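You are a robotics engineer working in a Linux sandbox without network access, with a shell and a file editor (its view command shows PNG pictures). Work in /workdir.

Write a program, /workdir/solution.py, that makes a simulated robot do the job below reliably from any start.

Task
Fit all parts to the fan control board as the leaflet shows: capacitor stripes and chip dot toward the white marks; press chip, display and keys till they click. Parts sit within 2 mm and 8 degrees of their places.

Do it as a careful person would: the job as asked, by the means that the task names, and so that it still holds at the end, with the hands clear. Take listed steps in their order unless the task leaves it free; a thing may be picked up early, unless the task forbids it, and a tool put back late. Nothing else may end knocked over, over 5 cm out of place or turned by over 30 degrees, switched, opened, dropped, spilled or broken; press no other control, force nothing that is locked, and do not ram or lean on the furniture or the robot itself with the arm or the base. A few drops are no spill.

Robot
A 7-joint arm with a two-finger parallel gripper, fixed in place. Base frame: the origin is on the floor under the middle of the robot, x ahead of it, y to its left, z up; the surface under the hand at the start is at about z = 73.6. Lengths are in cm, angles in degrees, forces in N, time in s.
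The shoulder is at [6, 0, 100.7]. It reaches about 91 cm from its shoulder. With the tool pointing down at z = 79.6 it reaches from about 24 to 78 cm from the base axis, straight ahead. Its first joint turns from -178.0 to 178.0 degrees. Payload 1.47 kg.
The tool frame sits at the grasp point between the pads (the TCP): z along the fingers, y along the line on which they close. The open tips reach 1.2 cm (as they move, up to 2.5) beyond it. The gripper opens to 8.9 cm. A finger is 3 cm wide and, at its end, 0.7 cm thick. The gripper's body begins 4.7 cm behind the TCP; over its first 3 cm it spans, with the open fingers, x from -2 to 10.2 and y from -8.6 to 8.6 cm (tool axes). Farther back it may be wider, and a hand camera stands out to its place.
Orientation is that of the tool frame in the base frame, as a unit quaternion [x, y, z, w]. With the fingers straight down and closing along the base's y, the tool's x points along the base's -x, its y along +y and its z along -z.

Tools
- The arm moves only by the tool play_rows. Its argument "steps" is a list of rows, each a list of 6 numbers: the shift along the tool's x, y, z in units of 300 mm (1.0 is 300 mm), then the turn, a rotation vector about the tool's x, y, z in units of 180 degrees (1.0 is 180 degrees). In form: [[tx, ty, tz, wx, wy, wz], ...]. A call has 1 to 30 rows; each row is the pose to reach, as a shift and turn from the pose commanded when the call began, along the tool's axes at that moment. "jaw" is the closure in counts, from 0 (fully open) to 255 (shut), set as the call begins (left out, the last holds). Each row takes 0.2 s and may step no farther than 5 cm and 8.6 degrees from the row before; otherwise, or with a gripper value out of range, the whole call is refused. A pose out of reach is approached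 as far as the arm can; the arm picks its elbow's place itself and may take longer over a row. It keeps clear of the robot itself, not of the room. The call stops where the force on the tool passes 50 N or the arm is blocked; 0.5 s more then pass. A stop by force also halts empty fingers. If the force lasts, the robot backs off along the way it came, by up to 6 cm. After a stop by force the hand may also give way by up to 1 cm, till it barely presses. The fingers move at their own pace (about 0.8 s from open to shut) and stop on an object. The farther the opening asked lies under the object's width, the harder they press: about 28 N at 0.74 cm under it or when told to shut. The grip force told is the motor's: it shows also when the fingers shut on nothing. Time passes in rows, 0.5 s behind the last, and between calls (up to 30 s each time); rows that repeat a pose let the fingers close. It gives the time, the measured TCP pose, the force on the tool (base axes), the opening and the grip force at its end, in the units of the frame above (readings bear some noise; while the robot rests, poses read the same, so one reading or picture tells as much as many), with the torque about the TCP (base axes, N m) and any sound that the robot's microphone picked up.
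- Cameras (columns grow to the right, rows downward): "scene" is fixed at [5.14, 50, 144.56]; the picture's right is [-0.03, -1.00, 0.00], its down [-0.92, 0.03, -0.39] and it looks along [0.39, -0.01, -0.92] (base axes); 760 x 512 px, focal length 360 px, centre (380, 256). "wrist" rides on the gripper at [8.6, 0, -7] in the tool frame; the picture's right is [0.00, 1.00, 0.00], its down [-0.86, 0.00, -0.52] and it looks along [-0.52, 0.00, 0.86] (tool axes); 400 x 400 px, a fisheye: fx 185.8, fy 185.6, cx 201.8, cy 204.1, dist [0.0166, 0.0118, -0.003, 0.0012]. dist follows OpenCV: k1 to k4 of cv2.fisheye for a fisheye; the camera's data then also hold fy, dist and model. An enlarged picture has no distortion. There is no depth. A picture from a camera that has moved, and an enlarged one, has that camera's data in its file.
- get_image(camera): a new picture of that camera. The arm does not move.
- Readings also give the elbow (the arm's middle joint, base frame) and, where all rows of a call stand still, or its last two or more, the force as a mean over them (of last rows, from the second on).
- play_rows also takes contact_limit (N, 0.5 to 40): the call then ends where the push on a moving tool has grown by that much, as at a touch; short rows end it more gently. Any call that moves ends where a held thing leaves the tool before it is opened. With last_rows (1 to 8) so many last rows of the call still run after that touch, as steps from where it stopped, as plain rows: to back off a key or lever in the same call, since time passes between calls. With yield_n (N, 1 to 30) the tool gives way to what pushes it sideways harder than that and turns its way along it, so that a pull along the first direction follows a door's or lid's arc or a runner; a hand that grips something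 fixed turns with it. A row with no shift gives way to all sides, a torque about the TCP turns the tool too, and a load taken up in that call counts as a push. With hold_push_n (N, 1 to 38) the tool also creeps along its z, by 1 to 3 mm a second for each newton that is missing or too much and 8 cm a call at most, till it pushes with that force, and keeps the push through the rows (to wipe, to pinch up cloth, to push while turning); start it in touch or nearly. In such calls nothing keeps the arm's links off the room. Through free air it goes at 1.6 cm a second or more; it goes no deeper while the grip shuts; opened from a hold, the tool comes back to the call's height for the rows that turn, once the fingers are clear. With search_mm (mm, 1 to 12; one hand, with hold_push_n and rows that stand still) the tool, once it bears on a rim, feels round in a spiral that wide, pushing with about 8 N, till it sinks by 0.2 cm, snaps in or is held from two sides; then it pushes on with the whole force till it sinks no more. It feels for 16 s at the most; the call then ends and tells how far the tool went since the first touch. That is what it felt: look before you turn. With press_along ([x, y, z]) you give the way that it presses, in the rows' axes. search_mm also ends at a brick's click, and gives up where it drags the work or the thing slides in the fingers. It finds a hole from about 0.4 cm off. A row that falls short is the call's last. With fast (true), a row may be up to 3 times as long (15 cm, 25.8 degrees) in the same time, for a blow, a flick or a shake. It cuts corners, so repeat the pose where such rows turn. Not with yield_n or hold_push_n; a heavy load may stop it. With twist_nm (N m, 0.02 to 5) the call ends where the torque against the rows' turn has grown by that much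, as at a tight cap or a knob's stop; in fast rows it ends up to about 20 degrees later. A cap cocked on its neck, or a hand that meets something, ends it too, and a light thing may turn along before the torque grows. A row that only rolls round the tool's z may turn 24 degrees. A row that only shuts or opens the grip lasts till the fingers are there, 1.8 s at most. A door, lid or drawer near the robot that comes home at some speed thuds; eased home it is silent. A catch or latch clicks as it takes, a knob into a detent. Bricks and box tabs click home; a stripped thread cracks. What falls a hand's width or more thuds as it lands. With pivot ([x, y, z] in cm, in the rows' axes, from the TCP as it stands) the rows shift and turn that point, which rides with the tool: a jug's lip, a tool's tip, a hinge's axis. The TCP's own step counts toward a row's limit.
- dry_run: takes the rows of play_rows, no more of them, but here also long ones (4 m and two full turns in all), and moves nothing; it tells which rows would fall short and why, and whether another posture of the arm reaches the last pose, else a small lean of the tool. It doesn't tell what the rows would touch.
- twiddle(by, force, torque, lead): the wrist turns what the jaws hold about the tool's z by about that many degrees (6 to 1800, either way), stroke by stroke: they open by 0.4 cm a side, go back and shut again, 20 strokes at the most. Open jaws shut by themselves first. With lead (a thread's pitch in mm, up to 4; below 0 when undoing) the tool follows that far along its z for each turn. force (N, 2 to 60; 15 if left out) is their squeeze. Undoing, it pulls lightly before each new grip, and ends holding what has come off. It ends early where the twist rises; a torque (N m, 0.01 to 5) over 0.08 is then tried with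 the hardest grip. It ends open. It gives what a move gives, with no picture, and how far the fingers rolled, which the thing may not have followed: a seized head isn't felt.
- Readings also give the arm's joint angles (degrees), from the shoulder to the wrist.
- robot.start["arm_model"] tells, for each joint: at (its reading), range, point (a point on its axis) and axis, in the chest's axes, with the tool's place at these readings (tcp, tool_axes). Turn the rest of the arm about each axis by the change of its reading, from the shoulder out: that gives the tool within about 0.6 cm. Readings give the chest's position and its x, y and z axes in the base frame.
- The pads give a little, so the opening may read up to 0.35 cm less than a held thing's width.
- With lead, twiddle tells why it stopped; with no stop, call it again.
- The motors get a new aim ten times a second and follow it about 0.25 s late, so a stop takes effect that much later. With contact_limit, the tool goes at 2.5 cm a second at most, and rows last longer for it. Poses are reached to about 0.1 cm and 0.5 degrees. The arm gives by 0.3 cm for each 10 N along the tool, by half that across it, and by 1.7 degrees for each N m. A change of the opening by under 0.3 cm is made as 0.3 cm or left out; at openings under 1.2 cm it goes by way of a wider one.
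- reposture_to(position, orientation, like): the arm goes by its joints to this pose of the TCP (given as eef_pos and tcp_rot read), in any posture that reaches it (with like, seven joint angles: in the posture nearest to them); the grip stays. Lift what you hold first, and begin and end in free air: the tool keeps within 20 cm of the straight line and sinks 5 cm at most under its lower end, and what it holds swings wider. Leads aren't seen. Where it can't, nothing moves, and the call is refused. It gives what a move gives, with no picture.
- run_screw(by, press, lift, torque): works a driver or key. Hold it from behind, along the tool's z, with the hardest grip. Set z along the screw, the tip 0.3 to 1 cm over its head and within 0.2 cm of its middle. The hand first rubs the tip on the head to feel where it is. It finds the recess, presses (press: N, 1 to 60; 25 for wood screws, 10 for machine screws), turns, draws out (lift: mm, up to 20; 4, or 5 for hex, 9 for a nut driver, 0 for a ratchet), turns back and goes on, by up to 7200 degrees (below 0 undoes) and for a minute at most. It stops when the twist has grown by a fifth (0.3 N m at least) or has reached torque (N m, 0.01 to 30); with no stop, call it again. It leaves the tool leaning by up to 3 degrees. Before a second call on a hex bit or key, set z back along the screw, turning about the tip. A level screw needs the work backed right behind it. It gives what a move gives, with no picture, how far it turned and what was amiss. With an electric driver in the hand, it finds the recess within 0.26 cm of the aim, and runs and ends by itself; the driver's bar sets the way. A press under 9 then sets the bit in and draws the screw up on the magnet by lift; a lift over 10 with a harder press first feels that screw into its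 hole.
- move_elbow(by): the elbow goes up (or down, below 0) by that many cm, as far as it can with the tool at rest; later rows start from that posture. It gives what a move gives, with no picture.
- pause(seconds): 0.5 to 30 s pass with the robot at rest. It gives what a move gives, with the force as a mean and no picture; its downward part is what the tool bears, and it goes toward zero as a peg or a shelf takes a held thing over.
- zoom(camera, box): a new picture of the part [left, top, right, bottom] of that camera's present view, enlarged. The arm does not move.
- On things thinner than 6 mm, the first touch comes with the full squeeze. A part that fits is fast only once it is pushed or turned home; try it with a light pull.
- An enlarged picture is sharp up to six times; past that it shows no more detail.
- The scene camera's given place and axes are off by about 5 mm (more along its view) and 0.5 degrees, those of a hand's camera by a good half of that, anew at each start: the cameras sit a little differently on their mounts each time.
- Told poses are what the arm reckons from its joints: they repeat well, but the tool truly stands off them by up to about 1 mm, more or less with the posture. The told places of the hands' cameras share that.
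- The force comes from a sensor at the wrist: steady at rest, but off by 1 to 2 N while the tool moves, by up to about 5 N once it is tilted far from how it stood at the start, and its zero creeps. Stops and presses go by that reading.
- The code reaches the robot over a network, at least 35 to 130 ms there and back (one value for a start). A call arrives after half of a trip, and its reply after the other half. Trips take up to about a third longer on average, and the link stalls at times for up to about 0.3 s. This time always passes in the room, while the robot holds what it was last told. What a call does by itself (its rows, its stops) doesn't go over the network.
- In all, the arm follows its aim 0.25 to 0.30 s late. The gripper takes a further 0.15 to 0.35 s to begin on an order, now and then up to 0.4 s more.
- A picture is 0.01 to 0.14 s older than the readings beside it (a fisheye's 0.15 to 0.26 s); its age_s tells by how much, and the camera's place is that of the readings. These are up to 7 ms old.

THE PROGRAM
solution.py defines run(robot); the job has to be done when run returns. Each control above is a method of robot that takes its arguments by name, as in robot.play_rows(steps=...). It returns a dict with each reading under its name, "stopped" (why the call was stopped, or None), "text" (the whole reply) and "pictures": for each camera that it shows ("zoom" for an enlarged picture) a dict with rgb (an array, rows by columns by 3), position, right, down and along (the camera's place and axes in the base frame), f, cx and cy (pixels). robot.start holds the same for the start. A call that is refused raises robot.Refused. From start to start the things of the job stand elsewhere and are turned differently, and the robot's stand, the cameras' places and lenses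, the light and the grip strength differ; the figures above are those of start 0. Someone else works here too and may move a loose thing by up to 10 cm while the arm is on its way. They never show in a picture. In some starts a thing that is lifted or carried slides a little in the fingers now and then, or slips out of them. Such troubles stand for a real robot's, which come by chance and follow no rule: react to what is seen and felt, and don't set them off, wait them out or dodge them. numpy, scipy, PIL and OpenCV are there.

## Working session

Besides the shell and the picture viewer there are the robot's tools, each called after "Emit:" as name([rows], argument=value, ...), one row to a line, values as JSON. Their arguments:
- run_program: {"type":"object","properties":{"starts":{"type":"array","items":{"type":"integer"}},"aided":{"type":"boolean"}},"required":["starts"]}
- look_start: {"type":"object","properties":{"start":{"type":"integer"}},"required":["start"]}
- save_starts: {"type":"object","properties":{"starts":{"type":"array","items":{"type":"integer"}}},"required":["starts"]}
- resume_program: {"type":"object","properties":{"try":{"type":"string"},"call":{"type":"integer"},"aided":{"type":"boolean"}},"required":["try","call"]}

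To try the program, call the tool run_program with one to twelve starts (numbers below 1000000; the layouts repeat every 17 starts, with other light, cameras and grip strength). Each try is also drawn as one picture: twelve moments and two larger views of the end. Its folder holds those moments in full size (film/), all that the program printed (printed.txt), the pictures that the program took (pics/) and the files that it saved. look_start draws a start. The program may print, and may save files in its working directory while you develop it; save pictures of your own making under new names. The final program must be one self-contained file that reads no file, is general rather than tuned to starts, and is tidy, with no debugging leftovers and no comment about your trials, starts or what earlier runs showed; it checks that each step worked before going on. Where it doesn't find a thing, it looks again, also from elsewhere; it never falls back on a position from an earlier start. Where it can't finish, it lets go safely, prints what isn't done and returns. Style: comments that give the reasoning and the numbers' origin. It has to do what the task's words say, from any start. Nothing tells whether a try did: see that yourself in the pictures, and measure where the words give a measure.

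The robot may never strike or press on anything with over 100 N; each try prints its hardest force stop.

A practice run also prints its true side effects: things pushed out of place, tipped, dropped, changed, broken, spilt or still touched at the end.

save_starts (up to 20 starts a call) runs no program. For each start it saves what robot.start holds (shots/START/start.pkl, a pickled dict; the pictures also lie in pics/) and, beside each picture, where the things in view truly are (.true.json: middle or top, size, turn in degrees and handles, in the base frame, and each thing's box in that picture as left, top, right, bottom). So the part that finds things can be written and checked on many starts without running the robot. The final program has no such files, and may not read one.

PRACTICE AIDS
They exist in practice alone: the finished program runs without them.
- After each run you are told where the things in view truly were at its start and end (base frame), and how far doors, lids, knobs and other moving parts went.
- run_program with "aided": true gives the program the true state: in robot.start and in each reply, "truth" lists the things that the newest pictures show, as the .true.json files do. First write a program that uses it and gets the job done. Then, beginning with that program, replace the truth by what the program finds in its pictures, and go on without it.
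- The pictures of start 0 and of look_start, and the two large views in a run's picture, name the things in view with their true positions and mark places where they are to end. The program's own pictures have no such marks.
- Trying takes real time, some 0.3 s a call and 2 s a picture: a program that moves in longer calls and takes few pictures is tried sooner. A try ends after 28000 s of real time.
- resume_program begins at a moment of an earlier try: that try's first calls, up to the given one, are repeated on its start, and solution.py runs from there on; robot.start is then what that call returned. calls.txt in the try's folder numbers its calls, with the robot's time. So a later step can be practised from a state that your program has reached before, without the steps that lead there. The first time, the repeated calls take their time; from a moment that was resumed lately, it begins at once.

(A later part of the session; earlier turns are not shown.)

Emit:
run_program(starts=[12,10,5,11,13,29], aided=true)

```text
start 12: the program ran to its end; ended at 310 s after 218 calls; force stops 0; side effects: none; picture: runs/025_start12/film.png
truly, at the start (base frame, cm): fan control board middle [52.6, 8.4, 76.2], turned -96.0 degrees; round buzzer middle [56.6, 43.3, 75.9], turned 112.0 degrees; terminal strip middle [45.9, 39.7, 76.1], turned -87.0 degrees; blue relay middle [51.3, 39.9, 76.1], turned -87.0 degrees; blue relay middle [51.6, 34.7, 76.1], turned -87.0 degrees; blue relay middle [51.9, 29.4, 76.1], turned -87.0 degrees; small purple capacitor middle [54.2, -17.7, 76.3], turned 93.0 degrees; small purple capacitor middle [54.5, -23.0, 76.3], turned -87.0 degrees; tall brown capacitor middle [54.9, -30.6, 75.0], turned -28.0 degrees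; tall brown capacitor middle [54.0, -12.4, 76.6], turned 93.0 degrees; yellow filter capacitor middle [57.3, 29.0, 76.4], turned 25.0 degrees; copper choke middle [51.6, 48.0, 75.0], turned 86.0 degrees; finned board cooler middle [70.8, -21.1, 75.0], turned -28.0 degrees; grey motor capacitor middle [45.9, -32.1, 74.9], turned 148.0 degrees; small transformer middle [64.0, 39.5, 75.8], turned -152.0 degrees; long chip middle [46.5, 29.1, 75.6], turned -87.0 degrees
truly, at the end (base frame, cm): fan control board middle [52.6, 8.4, 76.2], turned -96.0 degrees; round buzzer middle [49.1, 10.0, 77.7], turned 81.0 degrees; terminal strip middle [46.5, 39.6, 76.1], turned -87.0 degrees; blue relay middle [51.9, 39.9, 76.1], turned -87.0 degrees; blue relay middle [52.2, 34.6, 76.1], turned -87.0 degrees; blue relay middle [52.3, 29.4, 76.1], turned -87.0 degrees; small purple capacitor middle [54.2, -17.7, 76.3], turned 93.0 degrees; small purple capacitor middle [54.5, -23.0, 76.3], turned -87.0 degrees; tall brown capacitor middle [54.9, -30.6, 75.0], turned -28.0 degrees; tall brown capacitor middle [54.0, -12.4, 76.6], turned 93.0 degrees; yellow filter capacitor middle [57.8, 29.0, 76.4], turned 25.0 degrees; copper choke middle [51.6, 48.0, 75.0], turned 86.0 degrees; finned board cooler middle [70.8, -21.1, 75.0], turned -28.0 degrees; grey motor capacitor middle [45.9, -32.1, 74.9], turned 148.0 degrees; small transformer middle [64.0, 39.5, 75.8], turned -152.0 degrees; long chip middle [47.0, 29.1, 75.6], turned -87.0 degrees
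buzzer: it sticks in the foam
CRASH

start 10: the program ran to its end; ended at 746 s after 551 calls; force stops 0; side effects: none; picture: runs/025_start10/film.png
truly, at the start (base frame, cm): fan control board middle [37.2, 45.8, 75.9], turned -46.0 degrees; round buzzer middle [1.5, 71.4, 74.7], turned -166.0 degrees; terminal strip middle [12.2, 65.9, 75.8], turned -45.0 degrees; blue relay middle [16.0, 69.7, 75.9], turned -45.0 degrees; blue relay middle [19.7, 65.9, 75.9], turned -45.0 degrees; blue relay middle [23.4, 62.1, 75.9], turned -45.0 degrees; small purple capacitor middle [55.2, 30.0, 76.1], turned -79.0 degrees; small purple capacitor middle [60.3, 24.8, 76.1], turned -45.0 degrees; tall brown capacitor middle [38.9, 26.2, 74.7], turned -96.0 degrees; tall brown capacitor middle [52.8, 32.4, 76.4], turned 135.0 degrees; yellow filter capacitor middle [24.4, 81.3, 74.5], turned 50.0 degrees; copper choke middle [14.6, 76.8, 74.7], turned -174.0 degrees; finned board cooler middle [63.1, 11.9, 74.7], turned 121.0 degrees; grey motor capacitor middle [44.4, 13.6, 74.6], turned -149.0 degrees; small transformer middle [8.4, 52.5, 75.6], turned -125.0 degrees; long chip middle [19.6, 58.3, 75.4], turned -45.0 degrees
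truly, at the end (base frame, cm): fan control board middle [37.5, 45.9, 75.9], turned -46.0 degrees; round buzzer middle [1.5, 71.4, 74.7], turned -166.0 degrees; terminal strip middle [12.2, 65.9, 75.8], turned -45.0 degrees; blue relay middle [16.0, 69.7, 75.9], turned -45.0 degrees; blue relay middle [19.7, 65.9, 75.9], turned -45.0 degrees; blue relay middle [23.4, 62.1, 75.9], turned -45.0 degrees; small purple capacitor middle [54.8, 30.7, 76.1], turned -85.0 degrees; small purple capacitor middle [42.4, 40.8, 77.9], turned -48.0 degrees; tall brown capacitor middle [39.1, 29.6, 74.7], turned 85.0 degrees; tall brown capacitor middle [52.2, 34.7, 76.1], turned -164.0 degrees; yellow filter capacitor middle [24.4, 81.3, 74.5], turned 50.0 degrees; copper choke middle [14.6, 76.8, 74.7], turned -174.0 degrees; finned board cooler middle [63.1, 11.9, 74.7], turned 121.0 degrees; grey motor capacitor middle [44.4, 13.6, 74.6], turned -149.0 degrees; small transformer middle [8.4, 52.5, 75.6], turned -125.0 degrees; long chip middle [19.6, 58.3, 75.4], turned -45.0 degrees
purple capacitor: it slipped out of the fingers
purple capacitor: it slipped out of the fingers
purple capacitor: it slipped out of the fingers
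CRASH

start 5: the program ran to its end; ended at 382 s after 269 calls; force stops 0; side effects: none; picture: runs/025_start5/film.png
truly, at the start (base frame, cm): fan control board middle [35.6, 41.3, 75.8], turned -48.0 degrees; round buzzer middle [18.2, 67.1, 75.7], turned -166.0 degrees; terminal strip middle [9.7, 59.6, 75.7], turned -42.0 degrees; blue relay middle [13.3, 63.7, 75.8], turned -42.0 degrees; blue relay middle [17.2, 60.2, 75.8], turned -42.0 degrees; blue relay middle [21.2, 56.7, 75.8], turned -42.0 degrees; small purple capacitor middle [56.5, 25.4, 76.0], turned 138.0 degrees; small purple capacitor middle [60.5, 21.9, 76.0], turned -42.0 degrees; tall brown capacitor middle [31.9, 26.0, 74.6], turned -82.0 degrees; tall brown capacitor middle [52.5, 29.0, 76.3], turned 138.0 degrees; yellow filter capacitor middle [6.6, 73.9, 74.4], turned -104.0 degrees; copper choke middle [8.6, 44.8, 74.6], turned 39.0 degrees; finned board cooler middle [69.7, 21.4, 74.6], turned -31.0 degrees; grey motor capacitor middle [50.5, 0.4, 74.5], turned 74.0 degrees; small transformer middle [-1.9, 61.6, 75.5], turned 76.0 degrees; long chip middle [17.6, 52.6, 75.3], turned -42.0 degrees
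truly, at the end (base frame, cm): fan control board middle [35.6, 41.3, 75.8], turned -48.0 degrees; round buzzer middle [32.2, 39.8, 77.4], turned 132.0 degrees; terminal strip middle [10.2, 59.5, 75.7], turned -42.0 degrees; blue relay middle [13.9, 63.5, 75.8], turned -43.0 degrees; blue relay middle [17.8, 59.9, 75.8], turned -41.0 degrees; blue relay middle [21.7, 56.4, 75.8], turned -40.0 degrees; small purple capacitor middle [56.5, 25.4, 76.0], turned 138.0 degrees; small purple capacitor middle [60.5, 21.9, 76.0], turned -42.0 degrees; tall brown capacitor middle [31.9, 26.0, 74.6], turned -82.0 degrees; tall brown capacitor middle [52.5, 29.0, 76.3], turned 138.0 degrees; yellow filter capacitor middle [6.6, 73.9, 74.4], turned -104.0 degrees; copper choke middle [8.6, 44.8, 74.6], turned 39.0 degrees; finned board cooler middle [69.7, 21.4, 74.6], turned -31.0 degrees; grey motor capacitor middle [50.5, 0.4, 74.5], turned 74.0 degrees; small transformer middle [-2.4, 59.1, 75.5], turned 58.0 degrees; long chip middle [18.0, 52.4, 75.3], turned -42.0 degrees
buzzer: it sticks in the foam
buzzer: it sticks in the foam
buzzer: stopped on the way down (stopped in row 2: the force on the tool changed by as much as was asked; the commanded pose now lies on the row's line, as far along as the tool got)
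CRASH

start 11: the program ran to its end; ended at 325 s after 215 calls; force stops 0; side effects: none; picture: runs/025_start11/film.png
truly, at the start (base frame, cm): fan control board middle [39.4, 49.1, 76.1], turned -45.0 degrees; round buzzer middle [23.6, 76.8, 75.8], turned -135.0 degrees; terminal strip middle [15.3, 69.5, 76.0], turned -45.0 degrees; blue relay middle [19.1, 73.3, 76.0], turned -45.0 degrees; blue relay middle [22.8, 69.5, 76.0], turned -45.0 degrees; blue relay middle [26.6, 65.8, 76.0], turned -45.0 degrees; small purple capacitor middle [59.8, 32.4, 76.2], turned 135.0 degrees; small purple capacitor middle [63.6, 28.7, 76.2], turned -45.0 degrees; tall brown capacitor middle [54.7, 41.2, 74.9], turned 40.0 degrees; tall brown capacitor middle [56.1, 36.2, 76.5], turned 135.0 degrees; yellow filter capacitor middle [6.2, 78.4, 74.6], turned 106.0 degrees; copper choke middle [34.4, 66.0, 74.9], turned 83.0 degrees; finned board cooler middle [37.7, 26.3, 74.9], turned -58.0 degrees; grey motor capacitor middle [44.0, 32.6, 74.8], turned -46.0 degrees; small transformer middle [2.2, 72.2, 75.7], turned 17.0 degrees; long chip middle [22.8, 62.0, 75.5], turned -45.0 degrees
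truly, at the end (base frame, cm): fan control board middle [39.4, 49.1, 76.1], turned -45.0 degrees; round buzzer middle [23.9, 77.7, 75.8], turned -125.0 degrees; terminal strip middle [17.4, 68.8, 76.0], turned -34.0 degrees; blue relay middle [20.4, 73.3, 76.0], turned -34.0 degrees; blue relay middle [24.7, 70.4, 76.0], turned -34.0 degrees; blue relay middle [29.1, 67.4, 76.0], turned -34.0 degrees; small purple capacitor middle [59.8, 32.4, 76.2], turned 135.0 degrees; small purple capacitor middle [63.6, 28.7, 76.2], turned -45.0 degrees; tall brown capacitor middle [54.7, 41.2, 74.9], turned 40.0 degrees; tall brown capacitor middle [56.1, 36.2, 76.5], turned 135.0 degrees; yellow filter capacitor middle [6.2, 78.4, 74.6], turned 106.0 degrees; copper choke middle [34.4, 66.0, 74.9], turned 83.0 degrees; finned board cooler middle [37.7, 26.3, 74.9], turned -58.0 degrees; grey motor capacitor middle [44.0, 32.6, 74.8], turned -46.0 degrees; small transformer middle [2.2, 72.2, 75.7], turned 17.0 degrees; long chip middle [26.0, 62.9, 75.5], turned -34.0 degrees
buzzer: no grip suits the buzzer
buzzer: no grip suits the buzzer
buzzer: no grip suits the buzzer
buzzer: no grip suits the buzzer
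buzzer: no grip suits the buzzer
buzzer: no grip suits the buzzer
buzzer: no grip suits the buzzer
GIVEUP buzzer
CRASH

start 13: the program ran to its end; ended at 796 s after 587 calls; force stops 0; side effects: none; picture: runs/025_start13/film.png
truly, at the start (base frame, cm): fan control board middle [47.1, 2.3, 76.9], turned -104.0 degrees; round buzzer middle [38.4, 42.8, 75.6], turned -99.0 degrees; terminal strip middle [42.5, 34.5, 76.8], turned -92.0 degrees; blue relay middle [47.9, 34.3, 76.8], turned -92.0 degrees; blue relay middle [47.8, 29.0, 76.8], turned -92.0 degrees; blue relay middle [47.6, 23.7, 76.8], turned -92.0 degrees; small purple capacitor middle [46.1, -21.5, 77.0], turned -58.0 degrees; small purple capacitor middle [45.9, -28.7, 77.0], turned -92.0 degrees; tall brown capacitor middle [39.0, -33.4, 75.7], turned -3.0 degrees; tall brown capacitor middle [46.2, -18.1, 77.3], turned 88.0 degrees; yellow filter capacitor middle [60.3, 34.5, 75.4], turned -74.0 degrees; copper choke middle [43.0, 42.4, 75.6], turned 86.0 degrees; finned board cooler middle [51.2, -35.8, 75.7], turned -30.0 degrees; grey motor capacitor middle [31.6, -2.9, 75.6], turned -19.0 degrees; small transformer middle [55.3, 43.1, 76.5], turned -16.0 degrees; long chip middle [42.2, 23.9, 76.3], turned -92.0 degrees
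truly, at the end (base frame, cm): fan control board middle [47.1, 2.3, 76.9], turned -104.0 degrees; round buzzer middle [38.4, 42.8, 75.6], turned -99.0 degrees; terminal strip middle [42.5, 34.5, 76.8], turned -92.0 degrees; blue relay middle [47.9, 34.3, 76.8], turned -92.0 degrees; blue relay middle [47.8, 29.0, 76.8], turned -92.0 degrees; blue relay middle [47.6, 23.7, 76.8], turned -92.0 degrees; small purple capacitor middle [46.6, -21.6, 77.0], turned -58.0 degrees; small purple capacitor middle [45.4, -4.6, 78.8], turned -104.0 degrees; tall brown capacitor middle [39.5, -35.1, 75.6], turned 9.0 degrees; tall brown capacitor middle [46.6, -18.4, 77.3], turned 89.0 degrees; yellow filter capacitor middle [60.3, 34.5, 75.4], turned -74.0 degrees; copper choke middle [43.0, 42.4, 75.6], turned 86.0 degrees; finned board cooler middle [51.2, -35.8, 75.7], turned -30.0 degrees; grey motor capacitor middle [31.6, -2.9, 75.6], turned -19.0 degrees; small transformer middle [55.3, 43.1, 76.5], turned -16.0 degrees; long chip middle [42.2, 23.9, 76.3], turned -92.0 degrees
purple capacitor: it sticks in the foam
purple capacitor: it sticks in the foam
purple capacitor: it sticks in the foam
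CRASH

start 29: the program ran to its end; ended at 296 s after 213 calls; force stops 0; side effects: none; picture: runs/025_start29/film.png
truly, at the start (base frame, cm): fan control board middle [52.6, 8.4, 76.1], turned -96.0 degrees; round buzzer middle [56.6, 43.3, 75.8], turned 112.0 degrees; terminal strip middle [45.9, 39.7, 76.0], turned -87.0 degrees; blue relay middle [51.3, 40.0, 76.0], turned -87.0 degrees; blue relay middle [51.6, 34.7, 76.0], turned -87.0 degrees; blue relay middle [51.9, 29.4, 76.0], turned -87.0 degrees; small purple capacitor middle [54.3, -17.7, 76.3], turned 93.0 degrees; small purple capacitor middle [54.5, -23.0, 76.3], turned -87.0 degrees; tall brown capacitor middle [54.9, -30.6, 74.9], turned -28.0 degrees; tall brown capacitor middle [54.0, -12.4, 76.6], turned 93.0 degrees; yellow filter capacitor middle [57.3, 29.0, 76.3], turned 25.0 degrees; copper choke middle [51.6, 48.0, 74.9], turned 86.0 degrees; finned board cooler middle [70.8, -21.1, 74.9], turned -28.0 degrees; grey motor capacitor middle [45.9, -32.1, 74.8], turned 148.0 degrees; small transformer middle [64.0, 39.5, 75.8], turned -152.0 degrees; long chip middle [46.5, 29.1, 75.6], turned -87.0 degrees
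truly, at the end (base frame, cm): fan control board middle [52.6, 8.4, 76.1], turned -96.0 degrees; round buzzer middle [57.7, 44.4, 75.0], turned 169.0 degrees; terminal strip middle [45.9, 39.6, 76.0], turned -87.0 degrees; blue relay middle [51.3, 39.9, 76.0], turned -87.0 degrees; blue relay middle [51.6, 34.6, 76.0], turned -87.0 degrees; blue relay middle [51.9, 29.3, 76.0], turned -87.0 degrees; small purple capacitor middle [54.3, -17.7, 76.3], turned 93.0 degrees; small purple capacitor middle [54.5, -23.0, 76.3], turned -87.0 degrees; tall brown capacitor middle [54.9, -30.6, 74.9], turned -28.0 degrees; tall brown capacitor middle [54.0, -12.4, 76.6], turned 93.0 degrees; yellow filter capacitor middle [56.9, 14.3, 78.0], turned -96.0 degrees; copper choke middle [51.6, 48.0, 74.9], turned 86.0 degrees; finned board cooler middle [70.8, -21.1, 74.9], turned -28.0 degrees; grey motor capacitor middle [45.9, -32.1, 74.8], turned 148.0 degrees; small transformer middle [64.0, 39.5, 75.8], turned -152.0 degrees; long chip middle [46.5, 29.0, 75.6], turned -87.0 degrees
yellow capacitor: it sticks in the foam
CRASH
```

```bash
cd /workdir; for s in 12 10 5 11 13 29; do echo "== $s $(stat -c %y runs/025_start$s/000*.pkl runs/025_start$s/log.txt | cut -c12-19 | xargs)"; sed -n '/=====/,$p' runs/025_start$s/log.txt | grep -v '^  \|^$\|board True\|confirm\| top \|eased\|Traceback\|StopIt' | cut -c1-150 | head -32; done
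```

```text
== 12 08:44:06 08:53:08
[42 53s/66 v16] ===== buzzer (-1.2, -3.6, 0)
[51 65s/83 v19]  id [16, 17, 18] [56.6 43.3 74.4] 0.68 buzzer True T[ 0.05 -0.04  0.02] tilt 4/5 yaw 116
[51 65s/84 v19]   plan r67 t5 -> t25 [46.7  50.99 74.66] c1.3 w1.6 lean5/25 tip[ 0.  -0.3  0.2] y[ 1. -0.  0.]
[64 91s/124 v20]   draw False 0.08
[64 91s/124 v20]   plan r67 t5 -> t5 [46.4  51.03 74.71] c3.4 w1.8 lean0/0 tip[ 0.1 -0.7 -0. ] y[ 0.99  0.09 -0.05]
[73 104s/149 v21]    pry [-1.46 -1.09  2.97] 75.57 16.5
[74 105s/160 v21]    pry [-0.34  0.35  3.71] 75.59 16.6
[75 106s/174 v21]    pry [-1.45 -0.32  4.93] 75.7 16.8
[76 108s/186 v21]    pry [-0.25  0.79  3.67] 75.78 17.2
[77 109s/198 v21]    pry [-0.96 -1.01  5.63] 75.86 17.3
[78 110s/210 v21]    pry [-0.92 -0.51  5.17] 75.94 16.9
[79 111s/221 v21]    pry [ 0.14 -0.17  4.79] 76.03 16.5
[80 113s/232 v21]    pry [-1.   -0.62  5.71] 76.08 16.7
[81 114s/245 v21]    pry [-0.04  0.05  4.63] 76.16 17.3
[87 123s/288 v21]   draw False 0.01
[87 123s/288 v21] PRINT buzzer: it sticks in the foam
[98 138s/306 v24]  id [21, 22, 23] [56.53 42.92 74.83] 0.61 buzzer True T[ 0.08 -0.   -0.04] tilt 180/176 yaw 177
[98 138s/307 v24]   plan r69 t176 -> t110 [45.96 51.32 75.4 ] c2.6 w1.6 lean6/65 tip[-0.  -0.6  0.8] y[ 1. -0.  0.]
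[110 159s/329 v26]   load [0.01 0.   0.01] [ 0.  0. -0.] w 1.71 21.6 sup 0.74 T[ 0.14 -0.05 -0.04] tilt 180/176 yaw 176
[110 159s/331 v26] REFUSED reposture_to it found no way there; nothing moved [ 70.95  53.01   2.68  69.68 -64.29  87.37 125.  ] [44.77 52.   87.81]
[115 169s/346 v27]   load [ 0.01  0.01 -0.21] [ 0.  1. -0.] w 1.71 22.4 sup 0.77 T[ 0.06 -0.03  0.16] tilt 110/109 yaw 175
[128 189s/373 v30]  id [27, 28, 29] [46.46 51.06 74.19] 0.67 buzzer True T[ 0.1  -0.02 -0.02] tilt 90/90 yaw 178
[128 189s/373 v30]   plan r64 t90 -> t25 [46.23 50.91 74.8 ] c2.4 w1.6 lean5/60 tip[0.4 0.3 1.2] y[ 0.56 -0.83  0.  ]
[140 208s/395 v32]   load [-0.04  0.02 -0.03] [-0. -4.  0.] w 1.68 22.0 sup 0.86 T[ 0.12 -0.06 -0.  ] tilt 90/93 yaw -174
[140 208s/396 v32] REFUSED reposture_to it found no way there; nothing moved [ 69.18  37.77  -1.02 118.84  49.81 -46.17 -19.  ] [45.   50.22 87.75]
[145 215s/409 v33]   load [-0.01 -0.05  0.  ] [ 0. -0.  0.] w 1.68 21.9 sup 0.83 T[ 0.04 -0.04  0.15] tilt 22/25 yaw -177
[158 234s/435 v36]  id [33, 34, 35] [46.41 51.03 74.19] 0.64 buzzer True T[ 0.02  0.01 -0.04] tilt 31/31 yaw 178
[158 234s/435 v36]   plan r65 t31 -> seat c1.9 w1.6 lean11/20 tip[0.  0.9 0.7] y[ 1. -0.  0.]
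[170 253s/456 v38]   load [ 0.   -0.04  0.  ] [ 0.  0. -0.] w 1.68 21.8 sup 0.74 T[ 0.06  0.02 -0.03] tilt 32/30 yaw 177
[173 258s/464 v39]   load [0.02 0.06 0.01] [ 0.  0. -0.] w 1.68 21.9 sup 0.78 T[-0.01 -0.02 -0.05] tilt 2/0 yaw 176
[177 262s/471 v41]   load [0.01 0.04 0.01] [-0.  0.  0.] w 1.68 21.9 sup 0.78 T[-0.04  0.01 -0.07] tilt 2/0 yaw 176
[180 267s/479 v41]    tap [-0.07  0.11  0.55] [-1.33 -0.73  7.76]
== 10 08:43:49 09:03:18
[42 54s/64 v16] ===== purple capacitor (7.1, 0, 0)
[53 67s/83 v21]  id [16, 18, 19] [52.8  32.4  75.16] 0.68 brown capacitor True T[0.05 0.05 0.22] tilt 0/0 yaw 2
[62 81s/100 v24]  id [21, 22, 23] [55.2  30.   75.16] 0.56 purple capacitor True T[0.04 0.11 0.21] tilt 0/0 yaw -1
[62 81s/101 v24]   plan r58 t0 -> seat c1.1 w1.2 lean0/0 tip[-0.  -0.   0.4] y[ 0.5  -0.87 -0.  ]
[75 106s/156 v25]   draw False -0.3
[75 106s/156 v25]   plan r57 t0 -> t0 [69.27 14.92 74.26] c1.9 w1.2 lean0/0 tip[ 0.6  0.4 -0. ] y[ 0.53 -0.85 -0.  ]
[84 119s/196 v26]    pry [-0.41 -0.68  4.73] 75.17 19.2
[85 121s/220 v26]    pry [ 0.   -0.26  5.72] 75.24 21.2
[86 122s/244 v26]    pry [-0.65 -0.56  5.57] 75.32 20.1
[87 123s/266 v26]    pry [ 0.28 -0.48  5.11] 75.39 20.5
[88 124s/287 v26]    pry [ 0.09 -0.41  4.97] 75.45 20.5
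[89 126s/307 v26]    pry [ 0.3  -0.59  5.51] 75.55 20.6
[90 127s/327 v26]    pry [ 0.23 -0.37  5.44] 75.61 20.9
[91 128s/348 v26]    pry [ 0.3  -0.4   5.29] 75.7 20.0
[92 130s/369 v26]    pry [ 0.39 -0.2   4.05] 75.73 20.5
[94 133s/396 v26]     play_rows heard None stopped stopped in row 5: the held thing left the tool; the commanded pose is now the measured one
[97 138s/401 v26]   draw True 0.18
[100 142s/405 v26] PRINT purple capacitor: it slipped out of the fingers
[111 156s/422 v29]  id [26, 27, 28] [55.53 29.37 75.16] 0.71 purple capacitor True T[0.08 0.07 0.17] tilt 0/0 yaw 0
[111 156s/423 v29]   plan r57 t0 -> seat c1.1 w1.2 lean5/5 tip[-0.1 -0.   0.3] y[-0.5   0.87  0.  ]
[120 175s/461 v30]     play_rows heard None stopped stopped in row 5: the held thing left the tool; the commanded pose is now the measured one
[123 179s/471 v30]   draw True -0.47
[126 183s/475 v30] PRINT purple capacitor: it slipped out of the fingers
[137 198s/492 v33]  id [30, 31, 32] [54.9  30.37 75.16] 0.7 white key True T-
[199 245s/558 v71] survey 24 patches 2 things
[210 261s/575 v76]  id [71, 73, 75] [53.79 20.97 75.16] 0.64 white key True T-
[219 276s/592 v79]  id [76, 77, 78] [44.43 13.28 73.76] 0.61 grey capacitor True T[0.13 0.1  0.13] tilt 90/90 yaw 0
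[228 291s/609 v82]  id [79, 80, 81] [62.99 11.56 73.76] 0.53 cooler True T[0.04 0.01 0.09] tilt 90/90 yaw -177
[239 305s/625 v87]  id [82, 84, 86] [53.4  26.03 75.16] 0.68 white key True T-
[239 305s/626 v87]  id [82, 84, 86] [53.01 26.79 75.16] 0.56 red key True T-
[248 321s/644 v90]  id [87, 88, 89] [39.43 28.61 73.76] 0.67 brown capacitor True T[-0.01  0.07  0.08] tilt 90/90 yaw -0
[257 336s/660 v93]  id [90, 91, 92] [38.97 37.16 76.96] 0.33 white key True T-
== 5 08:44:04 08:58:41
[42 52s/62 v16] ===== buzzer (-1.2, -3.6, 0)
[51 64s/78 v19]  id [16, 17, 18] [18.2  67.1  75.22] 0.66 buzzer True T[-0.05  0.02  0.06] tilt 0/5 yaw -161
[51 64s/78 v19]   plan r68 t5 -> t25 [-1.21 64.79 74.28] c1.3 w1.6 lean4/20 tip[0.  0.  0.3] y[ 1. -0.  0.]
[64 88s/131 v20]   draw False 0.13
[64 88s/131 v20]   plan r68 t5 -> t5 [-0.91 64.76 74.34] c3.1 w1.7 lean0/0 tip[ 0.6 -0.4 -0.1] y[0.6  0.8  0.01]
[73 101s/150 v21]    pry [-0.41 -0.33  3.07] 75.27 19.9
[74 102s/160 v21]    pry [-0.34 -0.06  2.76] 75.28 20.3
[75 103s/172 v21]    pry [-0.49 -0.11  4.48] 75.36 19.5
[76 104s/186 v21]    pry [-0.51 -0.27  5.42] 75.43 20.4
[77 105s/197 v21]    pry [-0.49 -0.04  4.83] 75.51 20.5
[78 107s/207 v21]    pry [-0.44 -0.2   5.89] 75.59 19.9
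[79 108s/216 v21]    pry [-0.62 -0.06  5.3 ] 75.68 20.7
[80 109s/226 v21]    pry [-0.69  0.02  5.01] 75.74 20.4
[81 110s/237 v21]    pry [-0.68  0.08  5.61] 75.81 20.9
[85 116s/268 v21]     play_rows heard None stopped stopped in row 3: the held thing left the tool; the commanded pose is now the measured one
[87 119s/272 v21]   draw False -0.08
[87 119s/272 v21] PRINT buzzer: it sticks in the foam
[97 130s/285 v24]  id [21, 22, 23] [18.3  67.07 75.22] 0.62 buzzer True T[0.03 0.07 0.01] tilt 7/3 yaw 153
[97 130s/285 v24]   plan r68 t3 -> t25 [-1.21 64.79 74.28] c1.3 w1.6 lean3/25 tip[ 0.  -0.3  0.2] y[-1. -0. -0.]
[110 154s/347 v25]   draw False -0.1
[110 154s/347 v25]   plan r68 t3 -> t3 [-0.98 64.73 74.33] c3.1 w1.7 lean0/0 tip[ 0.1 -0.7  0. ] y[0.99 0.11 0.03]
[119 170s/372 v26]    pry [-0.12 -0.29  3.  ] 75.36 17.3
[120 172s/384 v26]    pry [-0.36 -0.5   2.79] 75.32 17.4
[121 173s/395 v26]    pry [-0.23 -0.2   4.76] 75.38 17.8
[122 175s/406 v26]    pry [-0.26 -0.14  5.29] 75.44 17.1
[123 176s/416 v26]    pry [-0.26 -0.28  5.35] 75.51 18.3
[124 177s/426 v26]    pry [-0.36 -0.35  5.87] 75.6 17.9
[125 178s/437 v26]    pry [-0.37 -0.21  4.84] 75.66 17.4
[126 180s/447 v26]    pry [-0.03 -0.06  5.49] 75.75 17.5
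[127 181s/459 v26]    pry [-0.34 -0.01  5.54] 75.81 17.5
[133 191s/505 v26]   draw False 0.17
[133 191s/505 v26] PRINT buzzer: it sticks in the foam
== 11 08:43:49 08:53:12
[42 51s/61 v16] ===== buzzer (-1.2, -3.6, 0)
[51 63s/75 v19]  id [16, 17, 18] [23.6  76.8  75.49] 0.69 buzzer True T[-0.08 -0.03 -0.  ] tilt 0/3 yaw -134
[51 63s/76 v19]   plan r79 t3 -> t25 [20.02 45.28 74.56] c1.8 w1.6 lean18/5 tip[0.  0.9 0.8] y[ 1. -0.  0.]
[64 86s/126 v20]   draw False -0.04
[64 86s/126 v20] PRINT buzzer: no grip suits the buzzer
[74 96s/141 v23]  id [20, 21, 22] [23.66 76.87 75.44] 0.67 buzzer True T[-0.06 -0.02 -0.04] tilt 0/6 yaw -25
[74 96s/143 v23]   plan r79 t6 -> t31 [20.54 45.35 74.52] c2.3 w1.6 lean30/17 tip[-0.6 -1.   1.1] y[ 0.87 -0.5  -0.  ]
[85 120s/189 v24]     play_rows heard None stopped stopped in row 2: the held thing left the tool; the commanded pose is now the measured one
[87 124s/195 v24]   draw False -0.18
[87 124s/195 v24] PRINT buzzer: no grip suits the buzzer
[97 135s/210 v27]  id [24, 25, 26] [23.68 77.08 75.41] 0.69 buzzer True T[-0.03 -0.02 -0.03] tilt 0/4 yaw -17
[97 135s/210 v27]   haul
[110 162s/270 v28]   draw False -0.08
[110 162s/270 v28] PRINT buzzer: no grip suits the buzzer
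[120 172s/285 v31]  id [28, 29, 30] [24.   77.47 75.28] 0.68 buzzer True T[-0.    0.02 -0.03] tilt 0/3 yaw -126
[120 172s/286 v31]   plan r79 t3 -> t25 [20.02 45.28 74.56] c1.9 w1.6 lean25/6 tip[0.2 0.8 0.9] y[ 0.97 -0.26 -0.  ]
[133 197s/335 v32]   draw False -0.31
[133 197s/335 v32] PRINT buzzer: no grip suits the buzzer
[143 207s/348 v35]  id [32, 33, 34] [23.99 77.43 75.29] 0.68 buzzer True T[-0.11  0.03 -0.03] tilt 0/4 yaw -120
[143 207s/350 v35]   plan r80 t4 -> t25 [20.02 45.53 74.56] c2.0 w1.6 lean23/6 tip[-0.2  0.8  0.9] y[-0.97 -0.26 -0.  ]
[156 234s/405 v36]   draw False 0.05
[156 234s/405 v36] PRINT buzzer: no grip suits the buzzer
[166 246s/421 v39]  id [36, 37, 38] [24.03 77.58 75.25] 0.69 buzzer True T[-0.01 -0.04 -0.04] tilt 0/3 yaw -16
[166 246s/421 v39]   haul
[179 276s/484 v40]   draw False 0.07
[179 276s/484 v40] PRINT buzzer: no grip suits the buzzer
[189 286s/498 v43]  id [40, 41, 42] [23.98 77.66 75.24] 0.67 buzzer True T[-0.   -0.01 -0.04] tilt 0/3 yaw -120
[189 286s/500 v43]   plan r80 t3 -> t25 [20.02 45.28 74.56] c2.0 w1.6 lean34/10 tip[0.  1.1 1.1] y[ 1. -0.  0.]
[202 313s/555 v44]   draw False -0.27
[202 313s/555 v44] PRINT buzzer: no grip suits the buzzer
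[203 314s/556 v44] PRINT GIVEUP buzzer
[215 325s/569 v50] end
== 13 08:43:48 09:08:43
[42 50s/59 v16] ===== purple capacitor (7.1, 0, 0)
[53 64s/79 v21]  id [16, 18, 19] [ 46.2  -18.1   76.26] 0.62 brown capacitor True T[-0.03 -0.01  0.01] tilt 0/0 yaw -1
[62 81s/100 v24]  id [21, 22, 23] [ 46.1  -21.5   76.26] 0.67 purple capacitor True T[-0.09 -0.03  0.01] tilt 0/3 yaw 4
[62 81s/101 v24]   plan r46 t3 -> seat c1.1 w1.2 lean3/0 tip[-0.   0.   0.4] y[0.5  0.87 0.  ]
[77 109s/166 v25]   draw False -0.13
[77 109s/167 v25]   plan r46 t3 -> t3 [ 45.42 -41.74  75.36] c1.8 w1.4 lean0/0 tip[ 0.6 -0.3  0. ] y[-0.49 -0.87  0.05]
[86 126s/222 v26]    pry [-0.54  0.56  5.97] 76.27 16.5
[87 127s/238 v26]    pry [-0.84  0.53 10.06] 76.34 16.8
[88 128s/253 v26]    pry [-0.64  0.73  6.02] 76.41 16.9
[89 130s/267 v26]    pry [-0.35  0.38  4.38] 76.5 16.1
[90 131s/281 v26]    pry [-0.51  0.66  4.61] 76.58 16.7
[91 132s/297 v26]    pry [-0.13  0.59  4.62] 76.66 16.4
[92 133s/310 v26]    pry [0.03 0.59 4.47] 76.73 16.0
[93 134s/326 v26]    pry [-0.13  0.32  4.58] 76.79 16.7
[94 136s/342 v26]    pry [-0.12  0.42  4.38] 76.89 15.6
[100 145s/381 v26]   draw False -0.3
[100 145s/381 v26] PRINT purple capacitor: it sticks in the foam
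[110 158s/397 v29]  id [26, 27, 28] [ 46.32 -22.08  76.26] 0.66 purple capacitor True T[-0.01  0.04  0.02] tilt 0/0 yaw -1
[110 158s/398 v29]   plan r46 t0 -> seat c1.1 w1.2 lean0/0 tip[-0.   0.   0.4] y[0.87 0.5  0.  ]
[123 181s/440 v30]   draw False -0.32
[123 181s/440 v30]   plan r46 t0 -> t0 [ 45.41 -41.8   75.36] c1.9 w1.2 lean0/0 tip[ 0.6 -0.4 -0. ] y[-0.57 -0.82 -0.  ]
[132 196s/467 v31]    pry [ 0.18 -0.02  0.42] 76.32 21.7
[133 198s/477 v31]    pry [-0.12  0.49  2.94] 76.33 20.9
[134 199s/492 v31]    pry [-0.3   0.52  5.98] 76.42 20.5
[135 200s/507 v31]    pry [0.   0.5  6.79] 76.5 20.2
[136 201s/523 v31]    pry [-0.12  0.42  5.6 ] 76.57 21.6
[137 202s/539 v31]    pry [-0.34  0.44  5.  ] 76.68 20.8
[138 204s/555 v31]    pry [0.27 0.25 4.97] 76.71 21.5
[139 205s/571 v31]    pry [0.17 0.33 3.74] 76.78 21.0
[140 206s/586 v31]    pry [0.28 0.47 4.45] 76.88 21.1
[146 215s/640 v31]   draw False 0.04
[146 215s/640 v31] PRINT purple capacitor: it sticks in the foam
== 29 08:43:49 08:53:32
[42 51s/62 v16] ===== yellow capacitor (-6.3, 3.6, 0)
[51 63s/78 v19]  id [16, 17, 18] [57.3  29.   75.53] 0.75 yellow capacitor True T[-0.   -0.07 -0.06] tilt 0/0 yaw -1
[51 63s/78 v19]   plan r59 t0 -> seat c0.8 w1.1 lean0/0 tip[-0.   0.   0.9] y[ 0. -1. -0.]
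[64 86s/115 v20]   draw False 0.06
[64 86s/115 v20]   plan r59 t0 -> t0 [38.19 16.92 74.63] c5.9 w2.6 lean0/0 tip[-0.   0.7  0. ] y[ 1.  0. -0.]
[73 100s/134 v21]    pry [-1.65 -1.3   3.17] 75.66 16.6
[74 102s/138 v21]    pry [-1.41 -0.65  3.2 ] 75.63 17.1
[75 103s/146 v21]    pry [-0.33 -0.48  3.44] 75.61 16.7
[76 104s/157 v21]    pry [0.44 0.02 3.83] 75.68 17.4
[77 105s/168 v21]    pry [-1.04 -1.01  5.04] 75.77 17.4
[78 106s/180 v21]    pry [ 0.24 -0.74  4.79] 75.86 17.3
[79 108s/191 v21]    pry [-0.33 -0.7   4.94] 75.91 16.8
[80 109s/203 v21]    pry [-0.43 -0.69  5.68] 76.0 17.8
[81 110s/215 v21]    pry [ 0.23 -0.65  4.61] 76.08 17.5
[87 119s/264 v21]   draw False 0.14
[87 119s/264 v21] PRINT yellow capacitor: it sticks in the foam
[98 133s/281 v24]  id [21, 22, 23] [57.07 29.51 75.53] 0.73 yellow capacitor True T[-0.05 -0.04 -0.07] tilt 5/5 yaw -1
[98 133s/281 v24]   plan r59 t5 -> seat c0.9 w2.6 lean5/0 tip[0.  0.  0.1] y[-1. -0. -0.]
[111 155s/315 v25]   draw False 0.15
[111 155s/315 v25]   plan r59 t5 -> t5 [38.13 16.86 74.65] c6.0 w2.6 lean0/0 tip[-0.   0.7  0.1] y[ 1.   -0.    0.01]
[120 170s/335 v26]    pry [-0.35 -0.16  1.8 ] 75.74 16.8
[121 172s/338 v26]    pry [-0.44 -0.64  2.81] 75.69 16.5
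[122 173s/344 v26]    pry [0.46 0.17 2.53] 75.66 16.7
[123 174s/354 v26]    pry [ 0.05 -1.35  3.64] 75.69 17.0
[124 175s/365 v26]    pry [ 0.37 -0.48  4.57] 75.79 17.3
[125 176s/378 v26]    pry [ 0.19 -0.06  4.65] 75.86 17.1
[126 178s/389 v26]    pry [0.08 0.01 4.65] 75.92 17.2
[127 179s/398 v26]    pry [-1.23 -0.33  6.7 ] 76.02 16.5
[128 180s/409 v26]    pry [0.03 0.16 4.59] 76.09 16.5
[133 187s/429 v26]   draw True 0.02
[137 191s/436 v27]   load [-0.05 -0.01 -0.13] [-0.  0.  0.] w 2.59 16.6 sup 0.61 T[ 0.1  -0.23 -0.12] tilt 23/29 yaw -0
[140 195s/443 v28]   load [ 0.36 -0.03 -0.39] [0. 9. 0.] w 2.59 16.8 sup 0.81 T[0.12 0.15 0.26] tilt 1/4 yaw -0
```

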